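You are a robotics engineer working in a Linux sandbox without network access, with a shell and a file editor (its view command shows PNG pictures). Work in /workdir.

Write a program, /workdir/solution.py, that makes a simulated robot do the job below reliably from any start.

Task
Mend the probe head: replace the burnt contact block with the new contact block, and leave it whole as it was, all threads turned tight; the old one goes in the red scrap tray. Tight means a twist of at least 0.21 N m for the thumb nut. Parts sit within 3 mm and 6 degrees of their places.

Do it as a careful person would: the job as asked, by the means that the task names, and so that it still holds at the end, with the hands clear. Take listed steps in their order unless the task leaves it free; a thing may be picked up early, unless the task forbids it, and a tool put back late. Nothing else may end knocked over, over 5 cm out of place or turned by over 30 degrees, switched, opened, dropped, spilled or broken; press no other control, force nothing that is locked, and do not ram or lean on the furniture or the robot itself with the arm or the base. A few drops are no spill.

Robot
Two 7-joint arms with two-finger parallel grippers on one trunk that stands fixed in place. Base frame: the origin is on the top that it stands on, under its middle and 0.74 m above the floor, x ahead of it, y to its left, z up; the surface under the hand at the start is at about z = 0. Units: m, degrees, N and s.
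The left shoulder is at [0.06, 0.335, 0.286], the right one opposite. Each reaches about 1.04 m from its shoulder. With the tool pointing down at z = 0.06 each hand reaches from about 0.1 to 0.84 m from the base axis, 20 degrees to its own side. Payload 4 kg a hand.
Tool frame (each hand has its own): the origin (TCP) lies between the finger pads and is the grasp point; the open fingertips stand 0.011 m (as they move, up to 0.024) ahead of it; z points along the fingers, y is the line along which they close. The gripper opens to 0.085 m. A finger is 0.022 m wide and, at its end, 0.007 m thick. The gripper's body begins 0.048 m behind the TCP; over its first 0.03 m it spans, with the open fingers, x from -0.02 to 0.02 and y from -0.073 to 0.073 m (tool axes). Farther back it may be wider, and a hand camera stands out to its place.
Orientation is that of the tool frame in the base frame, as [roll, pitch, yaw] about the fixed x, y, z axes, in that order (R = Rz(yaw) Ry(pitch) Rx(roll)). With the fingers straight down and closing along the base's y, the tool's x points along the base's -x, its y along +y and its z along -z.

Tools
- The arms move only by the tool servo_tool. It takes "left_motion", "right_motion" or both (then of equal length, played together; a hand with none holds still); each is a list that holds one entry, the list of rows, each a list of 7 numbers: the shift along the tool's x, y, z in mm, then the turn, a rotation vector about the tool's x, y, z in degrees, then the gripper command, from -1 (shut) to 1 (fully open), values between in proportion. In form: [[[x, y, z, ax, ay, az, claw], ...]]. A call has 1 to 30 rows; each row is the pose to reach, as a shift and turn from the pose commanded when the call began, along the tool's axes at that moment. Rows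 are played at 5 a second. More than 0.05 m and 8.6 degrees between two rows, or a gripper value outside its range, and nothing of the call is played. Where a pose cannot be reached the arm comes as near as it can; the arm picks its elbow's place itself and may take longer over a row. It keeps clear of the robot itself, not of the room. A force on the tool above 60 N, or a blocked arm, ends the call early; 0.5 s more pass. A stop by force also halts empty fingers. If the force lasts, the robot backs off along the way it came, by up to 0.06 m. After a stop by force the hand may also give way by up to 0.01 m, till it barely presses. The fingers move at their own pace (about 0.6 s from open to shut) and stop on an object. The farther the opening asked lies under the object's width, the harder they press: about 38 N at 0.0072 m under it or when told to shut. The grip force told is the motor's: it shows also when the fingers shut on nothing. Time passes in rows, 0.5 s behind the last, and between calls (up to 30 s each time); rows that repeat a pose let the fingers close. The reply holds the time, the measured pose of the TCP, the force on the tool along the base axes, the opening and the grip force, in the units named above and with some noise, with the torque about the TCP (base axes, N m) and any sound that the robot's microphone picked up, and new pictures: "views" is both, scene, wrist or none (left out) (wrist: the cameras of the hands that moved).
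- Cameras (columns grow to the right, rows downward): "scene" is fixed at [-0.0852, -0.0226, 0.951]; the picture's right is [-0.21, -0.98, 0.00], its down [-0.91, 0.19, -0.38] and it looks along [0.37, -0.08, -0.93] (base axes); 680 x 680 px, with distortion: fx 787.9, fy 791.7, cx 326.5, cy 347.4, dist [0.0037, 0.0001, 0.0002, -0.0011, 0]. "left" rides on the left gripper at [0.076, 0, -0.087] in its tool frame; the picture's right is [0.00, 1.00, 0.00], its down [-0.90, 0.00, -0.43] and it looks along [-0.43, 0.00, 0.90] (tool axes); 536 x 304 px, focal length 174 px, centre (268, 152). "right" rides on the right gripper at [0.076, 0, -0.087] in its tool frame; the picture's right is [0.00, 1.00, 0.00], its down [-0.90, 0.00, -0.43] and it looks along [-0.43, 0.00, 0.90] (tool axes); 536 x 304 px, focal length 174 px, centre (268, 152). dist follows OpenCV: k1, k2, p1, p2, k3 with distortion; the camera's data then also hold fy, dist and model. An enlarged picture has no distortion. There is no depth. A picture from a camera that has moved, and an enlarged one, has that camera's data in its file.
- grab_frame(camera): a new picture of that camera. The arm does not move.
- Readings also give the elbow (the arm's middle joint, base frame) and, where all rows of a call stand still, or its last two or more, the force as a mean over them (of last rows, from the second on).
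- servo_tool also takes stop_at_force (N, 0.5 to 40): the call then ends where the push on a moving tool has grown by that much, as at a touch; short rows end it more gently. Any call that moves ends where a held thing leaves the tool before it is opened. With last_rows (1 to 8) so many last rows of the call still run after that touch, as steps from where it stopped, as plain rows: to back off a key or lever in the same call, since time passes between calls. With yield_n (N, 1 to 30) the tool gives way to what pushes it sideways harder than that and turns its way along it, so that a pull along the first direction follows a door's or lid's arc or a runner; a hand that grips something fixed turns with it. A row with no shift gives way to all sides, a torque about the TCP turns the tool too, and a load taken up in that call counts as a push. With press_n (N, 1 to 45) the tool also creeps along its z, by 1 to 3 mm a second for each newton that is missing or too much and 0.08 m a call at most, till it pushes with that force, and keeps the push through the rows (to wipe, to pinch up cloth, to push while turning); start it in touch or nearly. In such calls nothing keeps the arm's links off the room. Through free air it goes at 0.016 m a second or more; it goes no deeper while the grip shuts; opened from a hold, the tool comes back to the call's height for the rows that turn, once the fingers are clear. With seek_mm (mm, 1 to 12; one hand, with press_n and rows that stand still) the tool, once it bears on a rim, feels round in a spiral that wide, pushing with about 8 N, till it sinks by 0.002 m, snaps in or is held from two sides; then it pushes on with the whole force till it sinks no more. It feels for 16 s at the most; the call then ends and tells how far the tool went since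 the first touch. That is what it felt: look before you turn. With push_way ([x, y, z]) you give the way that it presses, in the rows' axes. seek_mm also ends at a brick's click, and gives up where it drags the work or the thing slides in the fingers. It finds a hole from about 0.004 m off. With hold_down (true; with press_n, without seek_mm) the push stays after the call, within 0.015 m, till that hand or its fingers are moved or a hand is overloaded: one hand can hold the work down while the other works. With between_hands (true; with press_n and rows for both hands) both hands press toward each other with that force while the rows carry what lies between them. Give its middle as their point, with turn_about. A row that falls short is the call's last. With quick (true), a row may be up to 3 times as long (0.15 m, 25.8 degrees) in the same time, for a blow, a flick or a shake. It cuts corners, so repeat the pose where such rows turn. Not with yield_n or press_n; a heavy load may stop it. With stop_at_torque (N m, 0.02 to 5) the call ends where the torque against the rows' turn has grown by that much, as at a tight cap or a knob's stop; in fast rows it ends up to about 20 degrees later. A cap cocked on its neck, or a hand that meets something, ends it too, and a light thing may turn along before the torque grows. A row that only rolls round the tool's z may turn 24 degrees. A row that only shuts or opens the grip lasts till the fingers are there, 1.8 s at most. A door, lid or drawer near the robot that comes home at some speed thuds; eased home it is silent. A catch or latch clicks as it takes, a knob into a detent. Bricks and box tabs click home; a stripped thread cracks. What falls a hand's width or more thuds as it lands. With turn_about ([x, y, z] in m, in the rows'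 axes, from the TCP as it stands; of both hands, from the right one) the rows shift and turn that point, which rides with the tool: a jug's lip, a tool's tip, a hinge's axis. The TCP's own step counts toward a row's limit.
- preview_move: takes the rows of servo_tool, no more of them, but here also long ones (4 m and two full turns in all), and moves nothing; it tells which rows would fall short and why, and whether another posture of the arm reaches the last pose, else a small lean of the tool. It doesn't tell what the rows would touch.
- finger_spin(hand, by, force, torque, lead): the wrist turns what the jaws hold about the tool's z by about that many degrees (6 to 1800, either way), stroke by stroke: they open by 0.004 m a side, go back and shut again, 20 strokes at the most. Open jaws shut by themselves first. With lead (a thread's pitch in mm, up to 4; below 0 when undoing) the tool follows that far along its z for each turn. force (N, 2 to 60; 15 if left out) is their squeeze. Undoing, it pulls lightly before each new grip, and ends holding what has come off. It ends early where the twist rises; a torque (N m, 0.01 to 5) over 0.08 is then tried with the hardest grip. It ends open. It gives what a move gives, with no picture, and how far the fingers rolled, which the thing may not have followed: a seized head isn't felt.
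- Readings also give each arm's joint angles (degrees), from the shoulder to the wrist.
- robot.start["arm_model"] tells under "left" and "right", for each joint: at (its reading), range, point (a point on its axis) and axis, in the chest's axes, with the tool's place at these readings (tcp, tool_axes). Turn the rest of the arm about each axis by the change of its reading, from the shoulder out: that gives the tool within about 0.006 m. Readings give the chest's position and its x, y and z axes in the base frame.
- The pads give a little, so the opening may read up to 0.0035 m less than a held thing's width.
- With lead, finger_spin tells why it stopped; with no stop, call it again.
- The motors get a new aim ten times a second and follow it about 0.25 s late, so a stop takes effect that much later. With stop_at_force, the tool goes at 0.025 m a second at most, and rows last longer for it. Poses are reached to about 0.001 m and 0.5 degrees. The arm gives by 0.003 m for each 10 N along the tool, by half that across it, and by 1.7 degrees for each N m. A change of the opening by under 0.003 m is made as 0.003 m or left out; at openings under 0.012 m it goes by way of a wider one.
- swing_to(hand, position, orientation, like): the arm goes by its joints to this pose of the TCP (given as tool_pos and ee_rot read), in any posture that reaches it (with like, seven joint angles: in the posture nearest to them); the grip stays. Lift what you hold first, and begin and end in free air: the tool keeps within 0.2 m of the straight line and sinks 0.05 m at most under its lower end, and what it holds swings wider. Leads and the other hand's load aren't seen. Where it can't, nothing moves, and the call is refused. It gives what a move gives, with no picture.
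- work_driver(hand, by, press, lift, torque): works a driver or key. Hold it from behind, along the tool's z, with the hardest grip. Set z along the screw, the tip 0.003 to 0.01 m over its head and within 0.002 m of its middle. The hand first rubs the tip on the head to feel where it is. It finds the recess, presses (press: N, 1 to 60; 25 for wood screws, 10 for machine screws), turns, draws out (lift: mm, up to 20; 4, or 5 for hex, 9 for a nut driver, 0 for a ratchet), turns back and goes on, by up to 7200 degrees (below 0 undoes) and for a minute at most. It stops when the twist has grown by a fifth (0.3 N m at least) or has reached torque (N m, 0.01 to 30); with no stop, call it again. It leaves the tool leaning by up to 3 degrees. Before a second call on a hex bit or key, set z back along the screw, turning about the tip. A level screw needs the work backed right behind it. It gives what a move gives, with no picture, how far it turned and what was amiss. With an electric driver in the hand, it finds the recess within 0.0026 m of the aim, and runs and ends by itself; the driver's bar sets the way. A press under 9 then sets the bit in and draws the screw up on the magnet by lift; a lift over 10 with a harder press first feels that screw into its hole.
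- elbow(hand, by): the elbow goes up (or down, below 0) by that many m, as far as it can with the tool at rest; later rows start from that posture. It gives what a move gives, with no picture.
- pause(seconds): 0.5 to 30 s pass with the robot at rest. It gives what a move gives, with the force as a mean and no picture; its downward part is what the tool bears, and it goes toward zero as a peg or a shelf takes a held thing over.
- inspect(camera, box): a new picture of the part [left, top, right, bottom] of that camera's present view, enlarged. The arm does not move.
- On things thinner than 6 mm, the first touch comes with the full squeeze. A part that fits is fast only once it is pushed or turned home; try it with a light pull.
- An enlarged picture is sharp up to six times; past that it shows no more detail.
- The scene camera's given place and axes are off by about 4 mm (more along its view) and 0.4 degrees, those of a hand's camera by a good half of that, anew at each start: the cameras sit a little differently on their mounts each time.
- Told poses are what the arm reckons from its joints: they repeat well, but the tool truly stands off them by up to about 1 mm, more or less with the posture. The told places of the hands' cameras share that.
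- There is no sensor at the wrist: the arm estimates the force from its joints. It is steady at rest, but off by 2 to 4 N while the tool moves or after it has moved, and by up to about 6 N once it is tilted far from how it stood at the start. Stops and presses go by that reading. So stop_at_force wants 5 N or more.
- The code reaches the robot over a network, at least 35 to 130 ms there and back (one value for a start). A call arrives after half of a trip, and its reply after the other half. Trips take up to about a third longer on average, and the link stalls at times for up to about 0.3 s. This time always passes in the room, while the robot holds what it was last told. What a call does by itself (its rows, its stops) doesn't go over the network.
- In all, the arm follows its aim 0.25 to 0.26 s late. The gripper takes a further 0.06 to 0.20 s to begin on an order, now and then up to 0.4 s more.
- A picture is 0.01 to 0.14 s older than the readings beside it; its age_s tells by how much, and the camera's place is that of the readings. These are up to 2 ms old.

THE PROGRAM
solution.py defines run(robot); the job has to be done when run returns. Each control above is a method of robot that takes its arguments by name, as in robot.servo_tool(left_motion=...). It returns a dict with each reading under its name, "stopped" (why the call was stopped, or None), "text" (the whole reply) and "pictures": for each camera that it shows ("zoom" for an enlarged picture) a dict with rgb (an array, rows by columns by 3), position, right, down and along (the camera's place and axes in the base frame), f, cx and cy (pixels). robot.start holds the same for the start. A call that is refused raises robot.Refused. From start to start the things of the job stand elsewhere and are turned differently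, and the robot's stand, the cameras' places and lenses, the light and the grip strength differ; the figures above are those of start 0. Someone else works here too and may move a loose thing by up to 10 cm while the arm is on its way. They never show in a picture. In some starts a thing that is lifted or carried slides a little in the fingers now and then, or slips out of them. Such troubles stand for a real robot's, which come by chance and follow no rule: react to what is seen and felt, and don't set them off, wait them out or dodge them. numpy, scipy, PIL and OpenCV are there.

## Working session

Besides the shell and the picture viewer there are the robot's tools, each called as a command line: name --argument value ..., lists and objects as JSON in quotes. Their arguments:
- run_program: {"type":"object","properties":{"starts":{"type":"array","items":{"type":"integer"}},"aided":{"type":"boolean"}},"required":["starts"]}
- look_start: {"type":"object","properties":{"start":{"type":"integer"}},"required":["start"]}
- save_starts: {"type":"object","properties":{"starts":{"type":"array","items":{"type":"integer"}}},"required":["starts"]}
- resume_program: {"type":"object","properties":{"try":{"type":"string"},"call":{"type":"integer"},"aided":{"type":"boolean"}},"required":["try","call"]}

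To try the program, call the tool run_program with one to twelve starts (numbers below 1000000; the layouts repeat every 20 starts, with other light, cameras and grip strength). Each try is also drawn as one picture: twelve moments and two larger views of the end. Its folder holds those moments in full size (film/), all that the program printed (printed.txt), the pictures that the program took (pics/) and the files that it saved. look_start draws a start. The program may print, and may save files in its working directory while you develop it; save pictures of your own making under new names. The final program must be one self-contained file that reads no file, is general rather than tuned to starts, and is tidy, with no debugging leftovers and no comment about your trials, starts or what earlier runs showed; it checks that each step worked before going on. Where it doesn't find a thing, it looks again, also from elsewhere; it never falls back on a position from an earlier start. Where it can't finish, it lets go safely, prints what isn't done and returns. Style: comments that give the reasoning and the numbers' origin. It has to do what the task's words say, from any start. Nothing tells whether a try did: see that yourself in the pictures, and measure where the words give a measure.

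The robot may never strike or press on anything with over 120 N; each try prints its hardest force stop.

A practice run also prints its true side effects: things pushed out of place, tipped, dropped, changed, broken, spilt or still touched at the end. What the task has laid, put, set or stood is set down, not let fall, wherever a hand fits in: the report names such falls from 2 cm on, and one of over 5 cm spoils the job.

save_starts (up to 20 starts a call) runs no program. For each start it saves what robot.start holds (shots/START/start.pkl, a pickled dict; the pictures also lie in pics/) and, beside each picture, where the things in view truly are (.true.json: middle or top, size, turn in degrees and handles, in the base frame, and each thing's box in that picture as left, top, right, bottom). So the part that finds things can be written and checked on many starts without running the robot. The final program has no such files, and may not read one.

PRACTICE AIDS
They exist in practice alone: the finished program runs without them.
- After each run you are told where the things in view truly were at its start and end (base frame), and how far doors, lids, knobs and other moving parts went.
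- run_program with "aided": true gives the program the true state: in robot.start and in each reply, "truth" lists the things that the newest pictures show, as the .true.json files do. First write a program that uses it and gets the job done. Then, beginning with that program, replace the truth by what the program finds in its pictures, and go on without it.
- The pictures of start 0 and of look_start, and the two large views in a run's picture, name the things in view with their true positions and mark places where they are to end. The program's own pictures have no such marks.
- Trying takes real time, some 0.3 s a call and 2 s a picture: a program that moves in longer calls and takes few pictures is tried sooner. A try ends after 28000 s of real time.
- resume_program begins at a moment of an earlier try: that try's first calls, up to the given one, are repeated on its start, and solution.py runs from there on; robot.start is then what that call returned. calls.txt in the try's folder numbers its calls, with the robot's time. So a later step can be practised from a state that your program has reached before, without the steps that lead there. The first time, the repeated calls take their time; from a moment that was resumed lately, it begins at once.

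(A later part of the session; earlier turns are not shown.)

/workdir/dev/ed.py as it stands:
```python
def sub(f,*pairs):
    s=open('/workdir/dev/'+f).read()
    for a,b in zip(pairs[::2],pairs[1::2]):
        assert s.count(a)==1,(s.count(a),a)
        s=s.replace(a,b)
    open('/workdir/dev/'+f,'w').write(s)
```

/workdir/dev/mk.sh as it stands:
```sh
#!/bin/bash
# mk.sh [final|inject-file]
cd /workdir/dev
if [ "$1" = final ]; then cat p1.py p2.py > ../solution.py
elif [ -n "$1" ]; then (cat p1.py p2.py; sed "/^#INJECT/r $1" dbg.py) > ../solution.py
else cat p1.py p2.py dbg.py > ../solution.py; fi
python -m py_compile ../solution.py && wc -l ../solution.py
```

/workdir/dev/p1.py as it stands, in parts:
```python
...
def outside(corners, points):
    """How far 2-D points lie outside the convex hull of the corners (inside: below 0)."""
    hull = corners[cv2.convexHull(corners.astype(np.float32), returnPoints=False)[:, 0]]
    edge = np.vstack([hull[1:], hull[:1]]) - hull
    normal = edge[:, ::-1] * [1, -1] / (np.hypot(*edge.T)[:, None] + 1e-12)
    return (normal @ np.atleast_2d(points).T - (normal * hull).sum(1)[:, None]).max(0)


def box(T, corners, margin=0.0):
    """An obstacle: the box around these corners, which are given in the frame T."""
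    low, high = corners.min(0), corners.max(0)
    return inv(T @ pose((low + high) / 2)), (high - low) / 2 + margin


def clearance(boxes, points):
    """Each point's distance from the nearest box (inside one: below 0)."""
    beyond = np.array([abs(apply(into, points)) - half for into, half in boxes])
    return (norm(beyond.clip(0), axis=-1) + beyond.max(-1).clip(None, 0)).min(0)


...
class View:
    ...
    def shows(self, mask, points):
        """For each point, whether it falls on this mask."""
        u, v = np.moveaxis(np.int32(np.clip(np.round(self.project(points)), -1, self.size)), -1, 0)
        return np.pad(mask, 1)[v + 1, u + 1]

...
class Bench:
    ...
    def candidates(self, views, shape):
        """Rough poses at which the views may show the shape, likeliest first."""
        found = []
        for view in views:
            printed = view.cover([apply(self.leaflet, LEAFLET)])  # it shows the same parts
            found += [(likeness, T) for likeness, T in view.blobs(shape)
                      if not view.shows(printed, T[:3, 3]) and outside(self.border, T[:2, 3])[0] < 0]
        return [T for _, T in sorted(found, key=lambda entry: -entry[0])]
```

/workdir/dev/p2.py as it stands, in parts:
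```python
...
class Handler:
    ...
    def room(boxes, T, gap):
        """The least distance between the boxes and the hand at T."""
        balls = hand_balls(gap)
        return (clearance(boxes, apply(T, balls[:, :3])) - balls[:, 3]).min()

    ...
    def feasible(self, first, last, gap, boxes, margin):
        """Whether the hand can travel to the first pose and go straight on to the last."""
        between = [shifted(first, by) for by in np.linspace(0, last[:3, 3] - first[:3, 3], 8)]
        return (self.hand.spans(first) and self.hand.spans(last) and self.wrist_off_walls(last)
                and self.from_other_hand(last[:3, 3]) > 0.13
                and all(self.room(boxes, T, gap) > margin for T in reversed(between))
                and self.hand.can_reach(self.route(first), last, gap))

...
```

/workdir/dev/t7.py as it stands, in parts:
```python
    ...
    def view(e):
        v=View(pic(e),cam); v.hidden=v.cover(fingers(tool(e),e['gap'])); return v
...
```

```bash
cd /workdir && sed -n 471,940p dev/p2.py
```

```text
                # Best is a deep, square grip from straight above that has not failed yet.
                cost = (reluctance + 60 * (not square) + 2 * abs(lean) + 0.3 * abs(tilt)
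                        + 0.5 * slant + 50 * slope - 5 * depth + abs(aside) + 60 * tries ** 2
                        + 0.1 * abs(self.hand.twist(T)))
                yield cost, Grasp(hold, width, tilt, square)

    def plan_pick(self, part):
        """(grasp, tool pose above it, tool pose at it, opening) for the best feasible grasp."""
        # In a tight spot the jaws open less.  For a part that has come to rest against the
        # leaflet, as a last resort its margin goes too: the hand descends by feel.
        ways = [(0, 0.018, self.obstacles(part)), (20, 0.008, self.obstacles(part)),
                (300, 0.008, self.obstacles(part, leaflet_margin=-0.003))]
        options = [(cost + extra, grasp, grasp.width + spare, boxes)
                   for cost, grasp in self.grasps(part) for extra, spare, boxes in ways]
        for _, grasp, gap, boxes in sorted(options, key=lambda option: option[0]):
            T = part.pose @ inv(grasp.hold)
            back = UP - T[2, 1] * T[:3, 1]  # upward, but along the pads
            above = shifted(T, back * max(0.035, 0.1 - T[2, 3]) / back[2])
            if self.room(boxes, T, grasp.width) > -0.0005 and self.feasible(above, T, gap, boxes, 0):
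                return grasp, above, T, gap
        raise OutOfReach(f"the {self.hand.side} hand cannot get at the {part.name}")

    def close_on(self, part, T, width):
        """Go down to T by feel, shut the jaws and check what they hold."""
        touched = self.hand.play([T], 0.005, stop_at_force=TOUCH + 2)
        if apart(self.hand.pose, T) > 0.005:
            raise Trouble(f"the fingers did not get down to the {part.name}")
        if touched:
            self.hand.play([shifted(self.hand.aim, 0.0015 * UP)])  # a low ledge: grip just above
        self.held = part
        self.hand.jaws(0)
        if abs(self.hand.gap - width) > 0.0045:  # the pads give by up to 0.0035
            self.hand.jaws(max(self.hand.gap, width) + 0.008)
            raise Trouble(f"the jaws missed the {part.name}")

    def pick(self, part):
        grasp, above, T, gap = self.plan_pick(part)
        self.hand.jaws(gap)
        self.travel(above)
        if not self.still_there(part):
            raise Trouble(f"the {part.name} has been moved")
        self.tried.append(T)
        self.close_on(part, T, grasp.width)
        self.grasp = grasp

    def carried(self, part, T):
        """The tool pose over T at which the held part clears everything on the mat."""
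        return shifted(T, (CLEAR - part.shape.foot(T @ self.grasp.hold)) * UP)

    def holding(self):
        return self.grasp is not None and self.hand.gap > 0.004

    def check_hold(self, part):
        if abs(self.hand.gap - self.grasp.width) > 0.0045:
            raise Trouble(f"the {part.name} has slipped")

    def lift(self, part):
        self.hand.go(self.carried(part, self.hand.aim), step=0.008)
        self.check_hold(part)

    def touch_down(self, part, T):
        """Lower the held part till it bears on something; how far above T that is."""
        touched = self.hand.play([shifted(T, -0.008 * UP)], 0.002, stop_at_force=TOUCH)
        self.check_hold(part)
        if not touched and self.hand.lift < TOUCH:
            raise Trouble(f"there is nothing under the {part.name}")
        return self.hand.pose[2, 3] - T[2, 3]

    def let_go(self, part):
        part.pose, self.grasp = self.hand.pose @ self.grasp.hold, None
        self.hand.jaws(self.hand.gap + 0.012)
        self.hand.rise(0.1)

    def set_down(self, part, T):
        """From above T, set the held part on what is there; it may have slid by 0.015 m."""
        self.hand.play([shifted(T, 0.018 * UP)], 0.005, stop_at_force=TOUCH)
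        if self.touch_down(part, T) > 0.015:
            raise Trouble(f"something lies where the {part.name} was to go")
        self.let_go(part)

    def lay_down(self, part):
        """Lay the held part on the nearest roomy patch of bare mat, as upright as it goes."""
        views, cells = (self.hand.look(), self.scene.whole()), self.bench.cells
        bare = np.any([view.shows(view.mask("mat"), cells) for view in views], axis=0)
        free = ndimage.distance_transform_edt(ndimage.binary_closing(bare)) * Bench.CELL
        for near in self.parts:  # the fingers will need room round the other parts too
            if near is not part and near.pose is not None:
                free = np.minimum(free, clearance([box(near.pose, near.shape.corners, 0.02)], cells))
        tilt, boxes = self.grasp.tilt, self.obstacles(but=part)
        # Righting a part takes a tilted hand.  That needs more mat, and reaches best when it
        # lies across the arm; after an edgewise grip, the next one is a quarter turn on.
        righting = abs(tilt) > 15 or tilt_of(self.grasp.hold) < 145
        need = part.shape.radius + (0.07 if righting else 0.025)
        twists = (90, -90, 0) if righting and abs(self.grasp.hold[1, 2]) < 0.5 else (0, 60, -60)
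        # The other arm should reach the place too, and has to if the part is meant for it.
        beyond_other = abs(norm(cells[..., :2] - self.other.shoulder[:2], axis=-1) - 0.48) - 0.17
        cost = (norm(cells[..., :2] - self.hand.pose[:2, 3], axis=-1) + 30 * (need - free).clip(0)
                + 15 * self.crowding(cells)
                + (15 if self.other is self.main else 3) * beyond_other.clip(0))
        for old in self.tried:  # where the part has lain already, it would fare no better
            cost += 0.2 * (norm(cells[..., :2] - old[:2, 3], axis=-1) < 0.04)
        for _ in range(12):
            spot = cells.reshape(-1, 3)[cost.argmin()]
            for twist in twists:
                T = self.hand.down(spot, twist, tilt)
                laid = T @ self.grasp.hold
                T = shifted(T, spot - (*laid[:2, 3], part.shape.foot(laid)))
                if self.feasible(self.carried(part, T), T, self.hand.gap + 0.012, boxes, -MM):
                    self.travel(self.carried(part, T))
                    self.set_down(part, T)
                    return
            cost[norm(cells - spot, axis=-1) < 0.04] = np.inf
        raise Trouble(f"there is no room to lay the {part.name} down")

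    def free_hand(self):
        """Lay down what is still carried, or note about where it fell; open and draw back."""
        part = self.held
        for _ in range(3):
            if self.holding():
                self.grasp = self.grasp._replace(width=self.hand.gap)
                try:
                    self.lift(part)
                    self.lay_down(part)
                except self.troubles as trouble:
                    print(f"  {trouble}")
        if self.holding():  # no better place was found: straight down, by touch
            self.hand.play([shifted(self.hand.aim, -self.hand.aim[2, 3] * UP)], 0.003,
                           stop_at_force=TOUCH)
            self.let_go(part)
        if self.grasp is not None:
            part.pose, self.grasp = level((*self.hand.pose[:2, 3], 0.02)), None
        if self.hand.claw == -1:
            self.hand.jaws(self.hand.gap + 0.012)
        self.hand.rise(0.1)


# ---------------------------------------------------------------- the job

NUT_GRASP = Grasp(pose((0, 0, 0.018), (180, 0, 0)), 0.027, 0, True)  # pads on the whole disc
LEAD = MM / 360     # the studs' thread: 1 mm a turn


class Job(Handler):
    def __init__(self, robot):
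        super().__init__(robot)

        def strain(arm):
            # An arm works best 0.48 m out.  The head has to lie within 0.14 of that, whereas
            # the other arm can help with the tray and the new block.
            off = [0 if part.pose is None else abs(norm(part.pose[:2, 3] - arm.shoulder[:2]) - 0.48)
                   for part in (self.plate, self.new, self.tray)]
            return max(off[0], 0.14), max(off[0] + 0.08, *off[1:])

        self.other, self.hand = sorted((self.hand, self.other), key=strain)
        self.main = self.other

    def steps(self):
        first, second = self.nuts
        return [("find the probe head", self.find_head),
                ("find the new block", lambda: self.find(self.new)),
                ("take off the first thumb nut", lambda: self.lay_aside(first)),
                ("take off the second thumb nut", lambda: self.lay_aside(second)),
                ("take off the clamp plate", lambda: self.lay_aside(self.plate)),
                ("put the burnt block in the tray", self.scrap),
                ("fit the new block", lambda: self.mount(self.new)),
                ("fit the clamp plate", lambda: self.mount(self.plate)),
                ("screw on the first thumb nut", lambda: self.mount(first)),
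                ("screw on the second thumb nut", lambda: self.mount(second)),
                ("turn both nuts tight", self.tighten),
                ("check the result", self.check)]

    # -------- the head

    def find_head(self):
        """The head is the blue plate with two nuts on it, at the studs' distance and height."""
        for arm in (self.hand, self.other):
            arm.rise(HIGH)
        self.use(self.main)
        for guess in self.guesses(self.plate):
            guess = level((*guess[:2, 3], NUT_HOME), bearing(guess[:, 0]))
            a, b = (self.identify(nut, guess @ pose((x, 0, 0)))
                    for nut, x in zip(self.nuts, (-STUD, STUD)))
            if a is not None and b is not None and abs(apart(a, b) - 2 * STUD) < 0.006:
                self.place_head(level((a + b)[:3, 3] * [0.5, 0.5, 0], bearing((b - a)[:, 3])))
                self.calibrate()
                return
        raise Trouble("the probe head is nowhere to be seen")

    def place_head(self, head):
        self.head = head
        homes = [(-STUD, NUT_HOME), (STUD, NUT_HOME), (0, PLATE_HOME), (0, BLOCK_HOME)]
        for part, (x, z) in zip(self.parts, homes):
            part.pose = part.home = head @ pose((x, 0, z))
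        self.new.home = self.burnt.home

    def calibrate(self):
        """Tell the head's place from the camera's mounting error, which turns with the wrist."""
        seen = []
        for x, z, twist in ((0, 0.2, 0), (0, 0.11, 120), (STUD, 0.1, 60), (-STUD, 0.1, 20),
                            (STUD, 0.1, -20), (-STUD, 0.1, -60), (0, 0.11, -120)):
            self.travel(self.hand.down(apply(self.head, (x, 0, z)), twist) @ pose((-0.015, 0, 0)))
            for nut in self.nuts:
                sighting = self.close_up(nut, nut.home, 0.02)
                agreement, T = fit([sighting], [nut.home, nut.home @ level((0, 0, 0), 15)],
                                   (10, 10, 10, 0.1, 0.1, 30))
                if agreement > 0.75:  # the middle of its top face is what a view fixes best
                    top = (0, 0, NUT.half[2])
                    seen.append((sighting.view.pose, apply(inv(self.head) @ nut.home, top),
                                 apply(inv(sighting.view.pose) @ T, top)))
        if len(seen) < 6:
            raise Trouble("the nuts do not show clearly enough to measure the head")

        def head(x):
            return self.head @ level((x[0] * MM, x[1] * MM, 0), x[2])

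        def misfit(x):  # a view tells the direction about three times as well as the distance
            rows = []
            for camera, point, found in seen:
                due = apply(inv(camera @ nudge(x[3:])) @ head(x), point)
                rows += [*(due[:2] - found[:2] * due[2] / found[2]), 0.3 * (due[2] - found[2])]
            return np.array(rows) / MM

        x = solve(misfit, (10, 10, 10, 3, 3, 3, 0.4, 0.4, 0.4), (5, 1.5, 0.5))
        if np.median(abs(misfit(x))) > 0.5:
            raise Trouble("the views of the head do not agree")
        self.hand.camera.error = nudge(x[3:])
        self.place_head(head(x))

    # -------- the threads

    def grip_nut(self, nut, twist):
        """Wind the open hand back, see how high the nut stands on its stud, and grip it."""
        def at_nut():
            return self.hand.down(np.r_[nut.home[:2, 3], nut.pose[2, 3] + 0.018], twist)

        self.hand.jaws(0.04)
        if apart(self.hand.pose, at_nut()) > 0.015:
            self.travel(shifted(at_nut(), 0.03 * UP))
        else:
            self.hand.go(at_nut())
        rough = level((*nut.home[:2, 3], nut.pose[2, 3]))
        nut.pose = self.measure(nut, rough, (0.5, 0.5, 5, 0.3, 0.3, 30))
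        self.close_on(nut, at_nut(), NUT_GRASP.width)

    def turn_nut(self, nut, by, **stops):
        """Turn the gripped nut about its stud, following the thread; above 0 undoes it."""
        start = inv(nut.home) @ self.hand.aim
        angles = np.linspace(0, by, int(np.ceil(abs(by) / 8.3)) + 1)[1:]
        return self.hand.play([nut.home @ level((0, 0, a * LEAD), a) @ start for a in angles],
                              **stops)

    def comes_away(self):
        """Try a pull of 3 mm: on a nut that holds, the arm gives instead, with 10 N."""
        before, aim = self.hand.pose[2, 3], self.hand.aim
        self.hand.play([shifted(aim, (before + 0.003 - aim[2, 3]) * UP)], 0.0015)
        if self.hand.pose[2, 3] - before > 0.002 and self.hand.lift > -4:
            return True
        self.hand.play([aim])
        return False

    def unscrew(self, nut):
        for _ in range(18):  # the thread is 6.5 turns long: ten strokes
            self.grip_nut(nut, -STROKE / 2)
            self.turn_nut(nut, STROKE)
            if nut.pose[2, 3] > NUT_ON_TIP - 0.003 and self.comes_away():
                self.grasp = NUT_GRASP
                return
        raise Trouble(f"the {nut.name} does not come off")

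    def screw_on(self, nut):
        """Start the held nut on its thread, and run it down till the last turn or so."""
        for _ in range(3):
            self.seat(nut, 0.004, 0.0025, STROKE / 2)
            self.turn_nut(nut, -STROKE, stop_at_torque=0.4)
            self.check_hold(nut)
            if not self.comes_away():
                break
            self.lift(nut)
        else:
            raise Trouble(f"the {nut.name} does not take the thread")
        nut.pose, self.grasp = self.hand.pose @ self.grasp.hold, None
        for _ in range(12):
            self.grip_nut(nut, STROKE / 2)
            self.turn_nut(nut, -STROKE, stop_at_torque=0.4)
            if nut.pose[2, 3] - STROKE * LEAD < NUT_HOME + 0.0013:
                self.free_hand()
                return
        raise Trouble(f"the {nut.name} does not run down")

    def try_twist(self, nut):
        """Turn the nut on in short steps, for a stroke at most; True if it was tight already.

        At about 0.5 N m, over twice the twist asked, the nut's corners force the jaws
        apart.  That shows surely in the opening, whereas the told torque wanders by 0.1.
        """
        self.grip_nut(nut, STROKE / 2)
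        gaps, torques = [self.hand.gap], [self.hand.torque]
        for _ in range(STROKE // 8):
            self.turn_nut(nut, -8)
            gaps.append(self.hand.gap)
            torques.append(self.hand.torque)
            if gaps[-1] - min(gaps) > 0.001 and np.ptp(torques) > 0.3:
                break
        self.free_hand()
        return len(gaps) <= 9  # the jaws meet a corner within 60 degrees

    def tighten(self):
        """Tighten the nuts by turns, since each eases the other, till neither goes on."""
        firm = 0
        for nut in self.nuts[::-1] * 10:
            try:
                firm = firm + 1 if self.try_twist(nut) else 0
            except self.troubles as trouble:
                print(f"  {trouble}")
                self.free_hand()
                firm = 0
            if firm == 2:
                return
        raise Trouble("the nuts do not come tight")

    # -------- moving the parts

    def seat(self, part, lead_in, tolerance, twist=0):
        """Lower the held part onto its place, which it meets lead_in before it is home.

        The part is measured in the fingers on the way down, as it may have slid.  If
        it bears on a rim all the same, a millimetre to each side is tried.
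        """
        home = part.home if part.shape is not NUT else level((*part.home[:2, 3], NUT_ON_TIP))

        def tool(aside=(0, 0)):
            alike = [home @ level((*aside, 0), yaw) @ inv(self.grasp.hold)
                     for yaw in range(0, 360, part.shape.period)]
            return min(alike, key=lambda T: abs(self.hand.twist(T) - twist))

        def measure_hold():
            T = self.measure(part, self.hand.pose @ self.grasp.hold, (1.5, 1.5, 5, 1.5, 1.5, 10))
            hold = inv(self.hand.pose) @ T
            if tilt_of(hold) < 165:
                raise Trouble(f"the {part.name} sits askew in the fingers")
            self.grasp = self.grasp._replace(hold=hold)

        self.travel(self.carried(part, tool()))
        measure_hold()
        for aside in MM * np.array([(0, 0), (0, 0), (1, 0), (-1, 0), (0, 1), (0, -1)]):
            self.hand.go(shifted(tool(aside), (lead_in + 0.008) * UP), step=0.01)
            measure_hold()
            self.hand.go(shifted(tool(aside), (lead_in + 0.004) * UP))
            if self.touch_down(part, tool(aside)) < tolerance:
                return
        raise Trouble(f"the {part.name} does not go home")

    def move(self, part, arrived, deliver, any_hand=True):
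        """Look, pick and deliver until the part is seen to have arrived."""
        arm, self.tried = self.main, []
        for _ in range(16):  # one fall may take five picks to mend
            try:
                self.free_hand()
                self.use(arm)
                self.hand.jaws(WIDE)
                self.locate(part)
                if arrived():
                    return
                if part.shape is NUT and norm((part.pose - part.home)[:2, 3]) < 0.003:
                    self.unscrew(part)
                else:
                    self.pick(part)
                self.lift(part)
                if self.grasp.square and (any_hand or self.hand is self.main):
                    deliver()
                else:
                    self.lay_down(part)
                    arm = self.main
            except self.troubles as trouble:
                print(f"  {trouble}")
                if isinstance(trouble, OutOfReach):
                    arm = self.other
        raise Trouble(f"sixteen attempts at the {part.name} have failed")

    def find(self, part):
        self.move(part, lambda: True, None)

    def in_tray(self, part):
        return self.tray.pose is not None and (
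            abs(inv(self.tray.pose) @ part.pose)[:3, 3] < (0.062, 0.047, 0.018)).all()

    def lay_aside(self, part):
        def arrived():
            return tilt_of(part.pose) < 1 and part.shape.foot(part.pose) < MM

        self.move(part, arrived, lambda: self.lay_down(part))

    def scrap(self):
        block, tray = self.burnt, self.tray

        def place():
            boxes, gap = self.obstacles(but=block), self.grasp.width + 0.012
            for tilt, x, y, twist in product((0, 10, -10), (0, 0.025, -0.025), (0, 0.012, -0.012),
                                             (0, 45, -45, 90)):
                spot = np.r_[apply(tray.pose, (x, y, 0))[:2], 0.004]  # the tray's floor
                T = self.hand.down(spot, twist, tilt)
                T = shifted(T, (spot[2] - block.shape.foot(T @ self.grasp.hold)) * UP)
                if self.feasible(self.carried(block, T), T, gap, boxes, 0.005):
                    return T
            raise OutOfReach(f"the {self.hand.side} hand cannot reach into the tray")

        def deliver():
            for _ in range(3):
                T = place()
                self.travel(self.carried(block, T))
                if self.still_there(tray):
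                    return self.set_down(block, T)
                self.locate(tray)
            raise Trouble("the tray does not stay in its place")

        self.find(tray)
        self.move(block, lambda: self.in_tray(block), deliver)

    def mount(self, part):
        def arrived():  # inside the 3 mm and 6 degrees allowed, even before it is clamped
            off = inv(part.home) @ part.pose
            askew = 0 if part.shape is NUT else abs(wrap(bearing(off[:, 0]), 180))
            return (norm(off[:2, 3]) < 0.002 and abs(off[2, 3]) < 0.0028
                    and max(tilt_of(off), askew) < 4)

        def deliver():
            if part.shape is NUT:
                return self.screw_on(part)
            # The plate meets the block's pins 21 mm up, the block its guides 4 mm up.
            self.seat(part, *((0.021, 0.006) if part is self.plate else (0.005, 0.003)))
            return self.let_go(part)

        self.move(part, arrived, deliver, any_hand=False)

    def check(self):
        """Tight nuts stand as low as at first only if block and plate lie home under them."""
        for nut in self.nuts:
            self.find(nut)
            if apart(nut.pose, nut.home) > 0.002:
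                raise Trouble(f"the {nut.name} is not home")
        self.scrap()

    def withdraw(self):
        try:
            self.free_hand()
            self.hand.rise(0.15)
        except self.troubles as trouble:
            print(f"The {self.hand.side} hand could not draw clear: {trouble}")


def run(robot):
    job, steps = None, [("look at the bench", None)]
    try:
        job = Job(robot)
        steps = job.steps()
        while steps:
            steps[0][1]()
            print(f"Done: {steps.pop(0)[0]}")
    except (Trouble, robot.Refused) as trouble:
        print(f"Stopped: {trouble}.  Not done: {'; '.join(name for name, _ in steps)}.")
    if job is not None:
        job.withdraw()
```

```bash
cd /workdir && cat dev/dbg.py; echo -----; cat dev/inj.py; echo ----; cat dev/lg.sh; ls runs
```

```text
# ================================================================ DEV ONLY
import time as _time, traceback as _tb, pickle as _pk, builtins as _bi
np.set_printoptions(precision=1, suppress=True, linewidth=200)
_LOG = open('log.txt', 'w'); _G = dict(clock=0, truth=None, t0=_time.time(), n=0, job=None); _IMS = []; _FITS = []
def log(*a):
    _LOG.write('%6.1f ' % _G['clock'] + ' '.join(('%.4g' % x) if isinstance(x, float) else str(x) for x in a) + '\n'); _LOG.flush()
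def print(*a):
    log('>>', *a)
    if not a[0].startswith('Done'): _bi.print('%d' % _G['clock'], *[str(x)[:150] for x in a])
class _Robot:
    def __init__(s, r): s._r = r; s.start = r.start; s.Refused = r.Refused
    def __getattr__(s, k):
        def f(**kw):
            r = getattr(s._r, k)(**kw); _G['n'] += 1
            _G['clock'] = r.get('clock', _G['clock'])
            if _G['job'] and 'left_finger_force' in r: _G['F'] = r[_G['job'].hand.side + '_finger_force']
            if r.get('pictures'): _G['truth'] = r.get('truth')
            if k == 'preview_move' and 'every row' not in r['text']: log('preview', len(list(kw.values())[0][0]), r['text'][:330])
            if k in ('servo_tool', 'elbow', 'swing_to'):
                e = [l[:200] for l in r['text'].split('\n') if not l.startswith(('left_', 'right_', 'chest', 'clock', 'stops so far', 'hardest press')) and 'joints allow' not in l]
                if e or k == 'elbow': log(k, np.int32(r[(_G['job'].hand.side if _G['job'] else 'left') + '_joint angles']), e)
            return r
        return f
_NAMES = {NUT: 'thumb nut', PLATE: 'clamp plate', NEW_BLOCK: 'new contact block', BURNT_BLOCK: 'burnt contact block', TRAY: 'red scrap tray'}
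def _P(T): return '%s y%.1f t%.1f' % (T[:3, 3] / MM, bearing(T[:, 0]), tilt_of(T))
def _draw(s, T, label):
    im = s.view.rgb.copy(); im[s.view.hidden] = im[s.view.hidden] // 2 + np.uint8([30, 0, 30])
    cv2.drawContours(im, cv2.findContours(np.uint8(s.patch), cv2.RETR_LIST, 1)[0], -1, (0, 255, 255))
    for S in s.shape.solids: cv2.polylines(im, [cv2.convexHull(np.int32(s.view.project(apply(T, S)) * 16))], True, (255, 0, 255), 1, cv2.LINE_AA, 4)
    im = cv2.resize(im, (322, 182), interpolation=cv2.INTER_AREA)
    cv2.putText(im, label, (3, 14), 0, 0.45, (0, 0, 0), 3); cv2.putText(im, label, (3, 14), 0, 0.45, (255, 255, 255), 1)
    _IMS.append(im)
_fit = fit
def fit(S, starts, spread):
    q, T = _fit(S, starts, spread); sh = S[0].shape; o = ''
    ts = [t for t in _G['truth'] or [] if t['name'] == _NAMES[sh] and 'centre' in t]; t = None
    if ts:
        t = min(ts, key=lambda t: norm(t['centre'] - T[:3, 3]))
        o = 'ERR %s y%.1f t%d' % ((T[:3, 3] - t['centre']) / MM, wrap(bearing(T[:, 0]) - t['yaw'], sh.period), t['tilt'])
    log('fit%d' % len(S), _NAMES[sh][:9], '%.2f' % q, _P(T), o)
    if len(S) > 1: _G['S'] = S
    if (spread[0] > 0.6 or q < 0.65) and (len(S) == 1 or spread[3] < 0.01):
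        if len(S) == 1 and spread[3] > 0.2: _draw(S[0], T, '%d fit%d %.2f' % (_G['clock'], len(S), q))
        if spread[3] != 0.1: _FITS.append(dict(clock=_G['clock'], name=_NAMES[sh], q=q, T=T, start=starts[0], truth=t, tool=_G['job'].hand.pose, gap=_G['job'].hand.gap, cast=_G['job'].hand.camera.cast,
            views=[dict(png=cv2.imencode('.png', s.view.rgb)[1].tobytes(), pose=s.view.pose, focal=s.view.focal, centre=s.view.centre, hidden=np.packbits(s.view.hidden), rough=s.rough, slack=s.slack) for s in S]))
    return q, T
_si = Sighting.__init__
def _si2(s, view, shape, rough, slack): _si(s, view, shape, rough, slack); s.rough = rough; s.slack = slack; _G['sighting'] = s
Sighting.__init__ = _si2
def _hook(cls, name, after):
    old = getattr(cls, name)
    def new(s, *a, **k):
        r = old(s, *a, **k); after(s, r, *a); return r
    setattr(cls, name, new)
_hook(Job, '__init__', lambda s, r, *a: (_G.update(job=s), log('main', s.main.side)))
_hook(Job, 'calibrate', lambda s, r: log('CAL', _P(s.head), s.hand.camera.error[:3, 3] / MM, turn_of(s.hand.camera.error)))
_hook(Job, 'use', lambda s, r, a: (log('parked', s.other.side, _P(s.other.pose), s.other.joints), _G.update(arm=a)) if _G.get('arm') is not a else 0)
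_hook(Job, 'plan_pick', lambda s, r, p: log('PICK', p.name, 'w', r[0].width, 'tilt', r[0].tilt, 'sq', r[0].square, _P(r[2]), 'twist %d' % s.hand.twist(r[2]), 'gap', r[3], 'hold', _P(r[0].hold)))
_hook(Job, 'close_on', lambda s, r, p, T, w: log('closed', s.hand.gap, 'F', _G['F'], (s.hand.pose - T)[:3, 3] / MM, 'fz', s.hand.lift))
_hook(Job, 'touch_down', lambda s, r, p, T: log('TOUCH', p.name, (s.hand.pose - T)[:3, 3] / MM, 'fz', s.hand.lift, 'hold', _P(s.grasp.hold)))
_Z = []
_hook(Arm, 'read', lambda s, r, a: _Z.append('%.1f/%.0f' % (s.pose[2, 3] / MM, s.lift)))
_hook(Job, 'comes_away', lambda s, r: log('pull', r, *_Z[-2 if r else -3:]))
_hook(Arm, 'unwind', lambda s, r: log('SWUNG', s.side, _P(s.pose), s.joints))
_hook(Job, 'still_there', lambda s, r, p: (log('still', p.name, r), _draw(_G['sighting'], p.pose, '%d still %s' % (_G['clock'], r))))
def _ex(s, r, p, g, tw):
    log('EXAM', p.name, tw, '%.2f' % r[0], None if r[1] is None else _P(r[1]))
    if r[1] is not None:
        for k in _G['S']: _draw(k, r[1], '%d exam %.2f' % (_G['clock'], r[0]))
_hook(Job, 'examine', _ex)
_TW = []
_hook(Job, 'turn_nut', lambda s, r, n, by: _TW.append('%d/%d' % (round(s.hand.gap * 1e4), round(s.hand.torque * 100))) if abs(by) < 30 else log('stroke', by, s.hand.gap, 'mz', s.hand.torque, 'fz', s.hand.lift, 'q3', s.hand.joints[2]))
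_hook(Job, 'try_twist', lambda s, r, n: (log('TWIST', n.name[:5], r, *_TW), _TW.clear()))
#INJECT
_run = run
def run(robot):
    try: _run(_Robot(robot))
    except Exception: _bi.print(_tb.format_exc()[-900:]); log(_tb.format_exc())
    _bi.print('clock %d calls %d real %d' % (_G['clock'], _G['n'], _time.time() - _G['t0']))
    _pk.dump(_FITS[:70], open('fits.pkl', 'wb'))
    for k in range(0, min(len(_IMS), 216), 36):
        ims = _IMS[k:k + 36]; ims += [ims[0] * 0] * (-len(ims) % 6)
        cv2.imwrite('sheet%d.jpg' % (k // 36), np.vstack([np.hstack(ims[i:i + 6]) for i in range(0, len(ims), 6)])[..., ::-1])
-----
import random as _rnd
_I = {}
_lift = Job.lift
def _lift2(s, part):
    _lift(s, part)
    if 'rng' not in _I:
        R = _I['rng'] = _rnd.Random(int(s.scene.first.rgb.sum()))
        _I['plan'] = {(R.choice(s.nuts).name, R.choice((1, 2))), ('clamp plate', R.choice((1, 2, 9))), ('burnt block', R.choice((1, 1, 9))), ('new block', 1)}
    R = _I['rng']; _I[part.name] = n = _I.get(part.name, 0) + 1
    if (part.name, n) not in _I['plan']: return
    a = s.hand.pose[:3, 3]
    goal = s.tray.pose if part is s.burnt else part.home
    for _ in range(200):
        p = a + (goal[:3, 3] - a) * R.random() * [1, 1, 0] + [R.gauss(0, .035), R.gauss(0, .035), 0.012]
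        if s.crowding(p) < 0.01: break
    else: p = a
    k = R.uniform(0, 6.28); t = R.choice((0, 0, 25, 35)) if part is not s.plate else 0
    T = s.hand.aim.copy(); T[:3, 3] = p; T2 = T @ pose(turn=(t * np.cos(k), t * np.sin(k), 0))
    if s.room(s.obstacles(but=part), T2, 0.06) > 0.01: T = T2
    s.travel(T)
    s.hand.jaws(s.hand.gap + 0.02); s.hand.jaws(0)
    raise Trouble('INJECTED drop of %s tilt %d' % (part.name, 180 - tilt_of(T)))
Job.lift = _lift2
----
#!/bin/bash
# lg.sh run t0 t1 [width]
echo "== $1"; awk -v a=$2 -v b=$3 '$1>=a && $1<=b' /workdir/runs/$1/log.txt | grep -v "fit2\|stroke\|preview\|elbow \[\|force on the tool changed" | cut -c1-${4:-170}
018_start10
018_start3
019_start0
019_start11
019_start13
019_start15
019_start16
019_start17
019_start2
019_start4
019_start6
019_start7
019_start8
019_start9
020_start14
020_start18
020_start19
020_start20
020_start22
020_start25
020_start27
020_start28
020_start29
020_start32
020_start37
020_start41
021_start40
021_start43
021_start44
021_start46
021_start48
021_start50
021_start51
021_start52
021_start53
021_start55
021_start56
021_start61
022_start40
022_start44
022_start46
022_start50
022_start51
022_start56
022_start62
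022_start63
022_start65
022_start67
022_start69
022_start77
023_start44
023_start46
023_start51
023_start67
023_start68
023_start72
023_start73
023_start74
023_start75
023_start78
023_start79
023_start81
024_start81
025_start4
025_start5
```

```bash
cd /workdir && awk 'length>100 {print FILENAME": "FNR": "length}' dev/p1.py dev/p2.py; cat dev/ed.py; cat runs/020_start14/printed.txt | head -30; ls runs/020_start14; df -h /workdir | tail -1
```

```text
dev/p1.py: 481: 101
dev/p2.py: 489: 101
dev/p2.py: 558: 101
def sub(f,*pairs):
    s=open('/workdir/dev/'+f).read()
    for a,b in zip(pairs[::2],pairs[1::2]):
        assert s.count(a)==1,(s.count(a),a)
        s=s.replace(a,b)
    open('/workdir/dev/'+f,'w').write(s)
213   stopped in row 9 (right hand): the held thing left the tool; the commanded pose is now the measured one
662   the first thumb nut does not show where it should be
clock 1165 calls 741 real 883
calls.txt
film
film.png
fits.pkl
log.txt
printed.txt
sheet0.jpg
sheet1.jpg
sheet2.jpg
solution.py
/dev/vda        252G  4.7G   77G   6% /
```

```bash
cd /workdir/dev && python - <<'E'
from ed import sub
sub('p1.py','''                      if not view.shows(printed, T[:3, 3]) and outside(self.border, T[:2, 3])[0] < 0]''',
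'''                      if not view.shows(printed, T[:3, 3])
                      and outside(self.border, T[:2, 3])[0] < 0]''')
sub('p2.py','''            if self.room(boxes, T, grasp.width) > -0.0005 and self.feasible(above, T, gap, boxes, 0):
''','''            fits_shut = self.room(boxes, T, grasp.width) > -0.0005
            if fits_shut and self.feasible(above, T, gap, boxes, 0):
''',
'''                free = np.minimum(free, clearance([box(near.pose, near.shape.corners, 0.02)], cells))
''','''                around = box(near.pose, near.shape.corners, 0.02)
                free = np.minimum(free, clearance([around], cells))
''')
E
cp p1.py p1_v3.py; cp p2.py p2_v3.py; ./mk.sh final
```

```text
1417 ../solution.py
```

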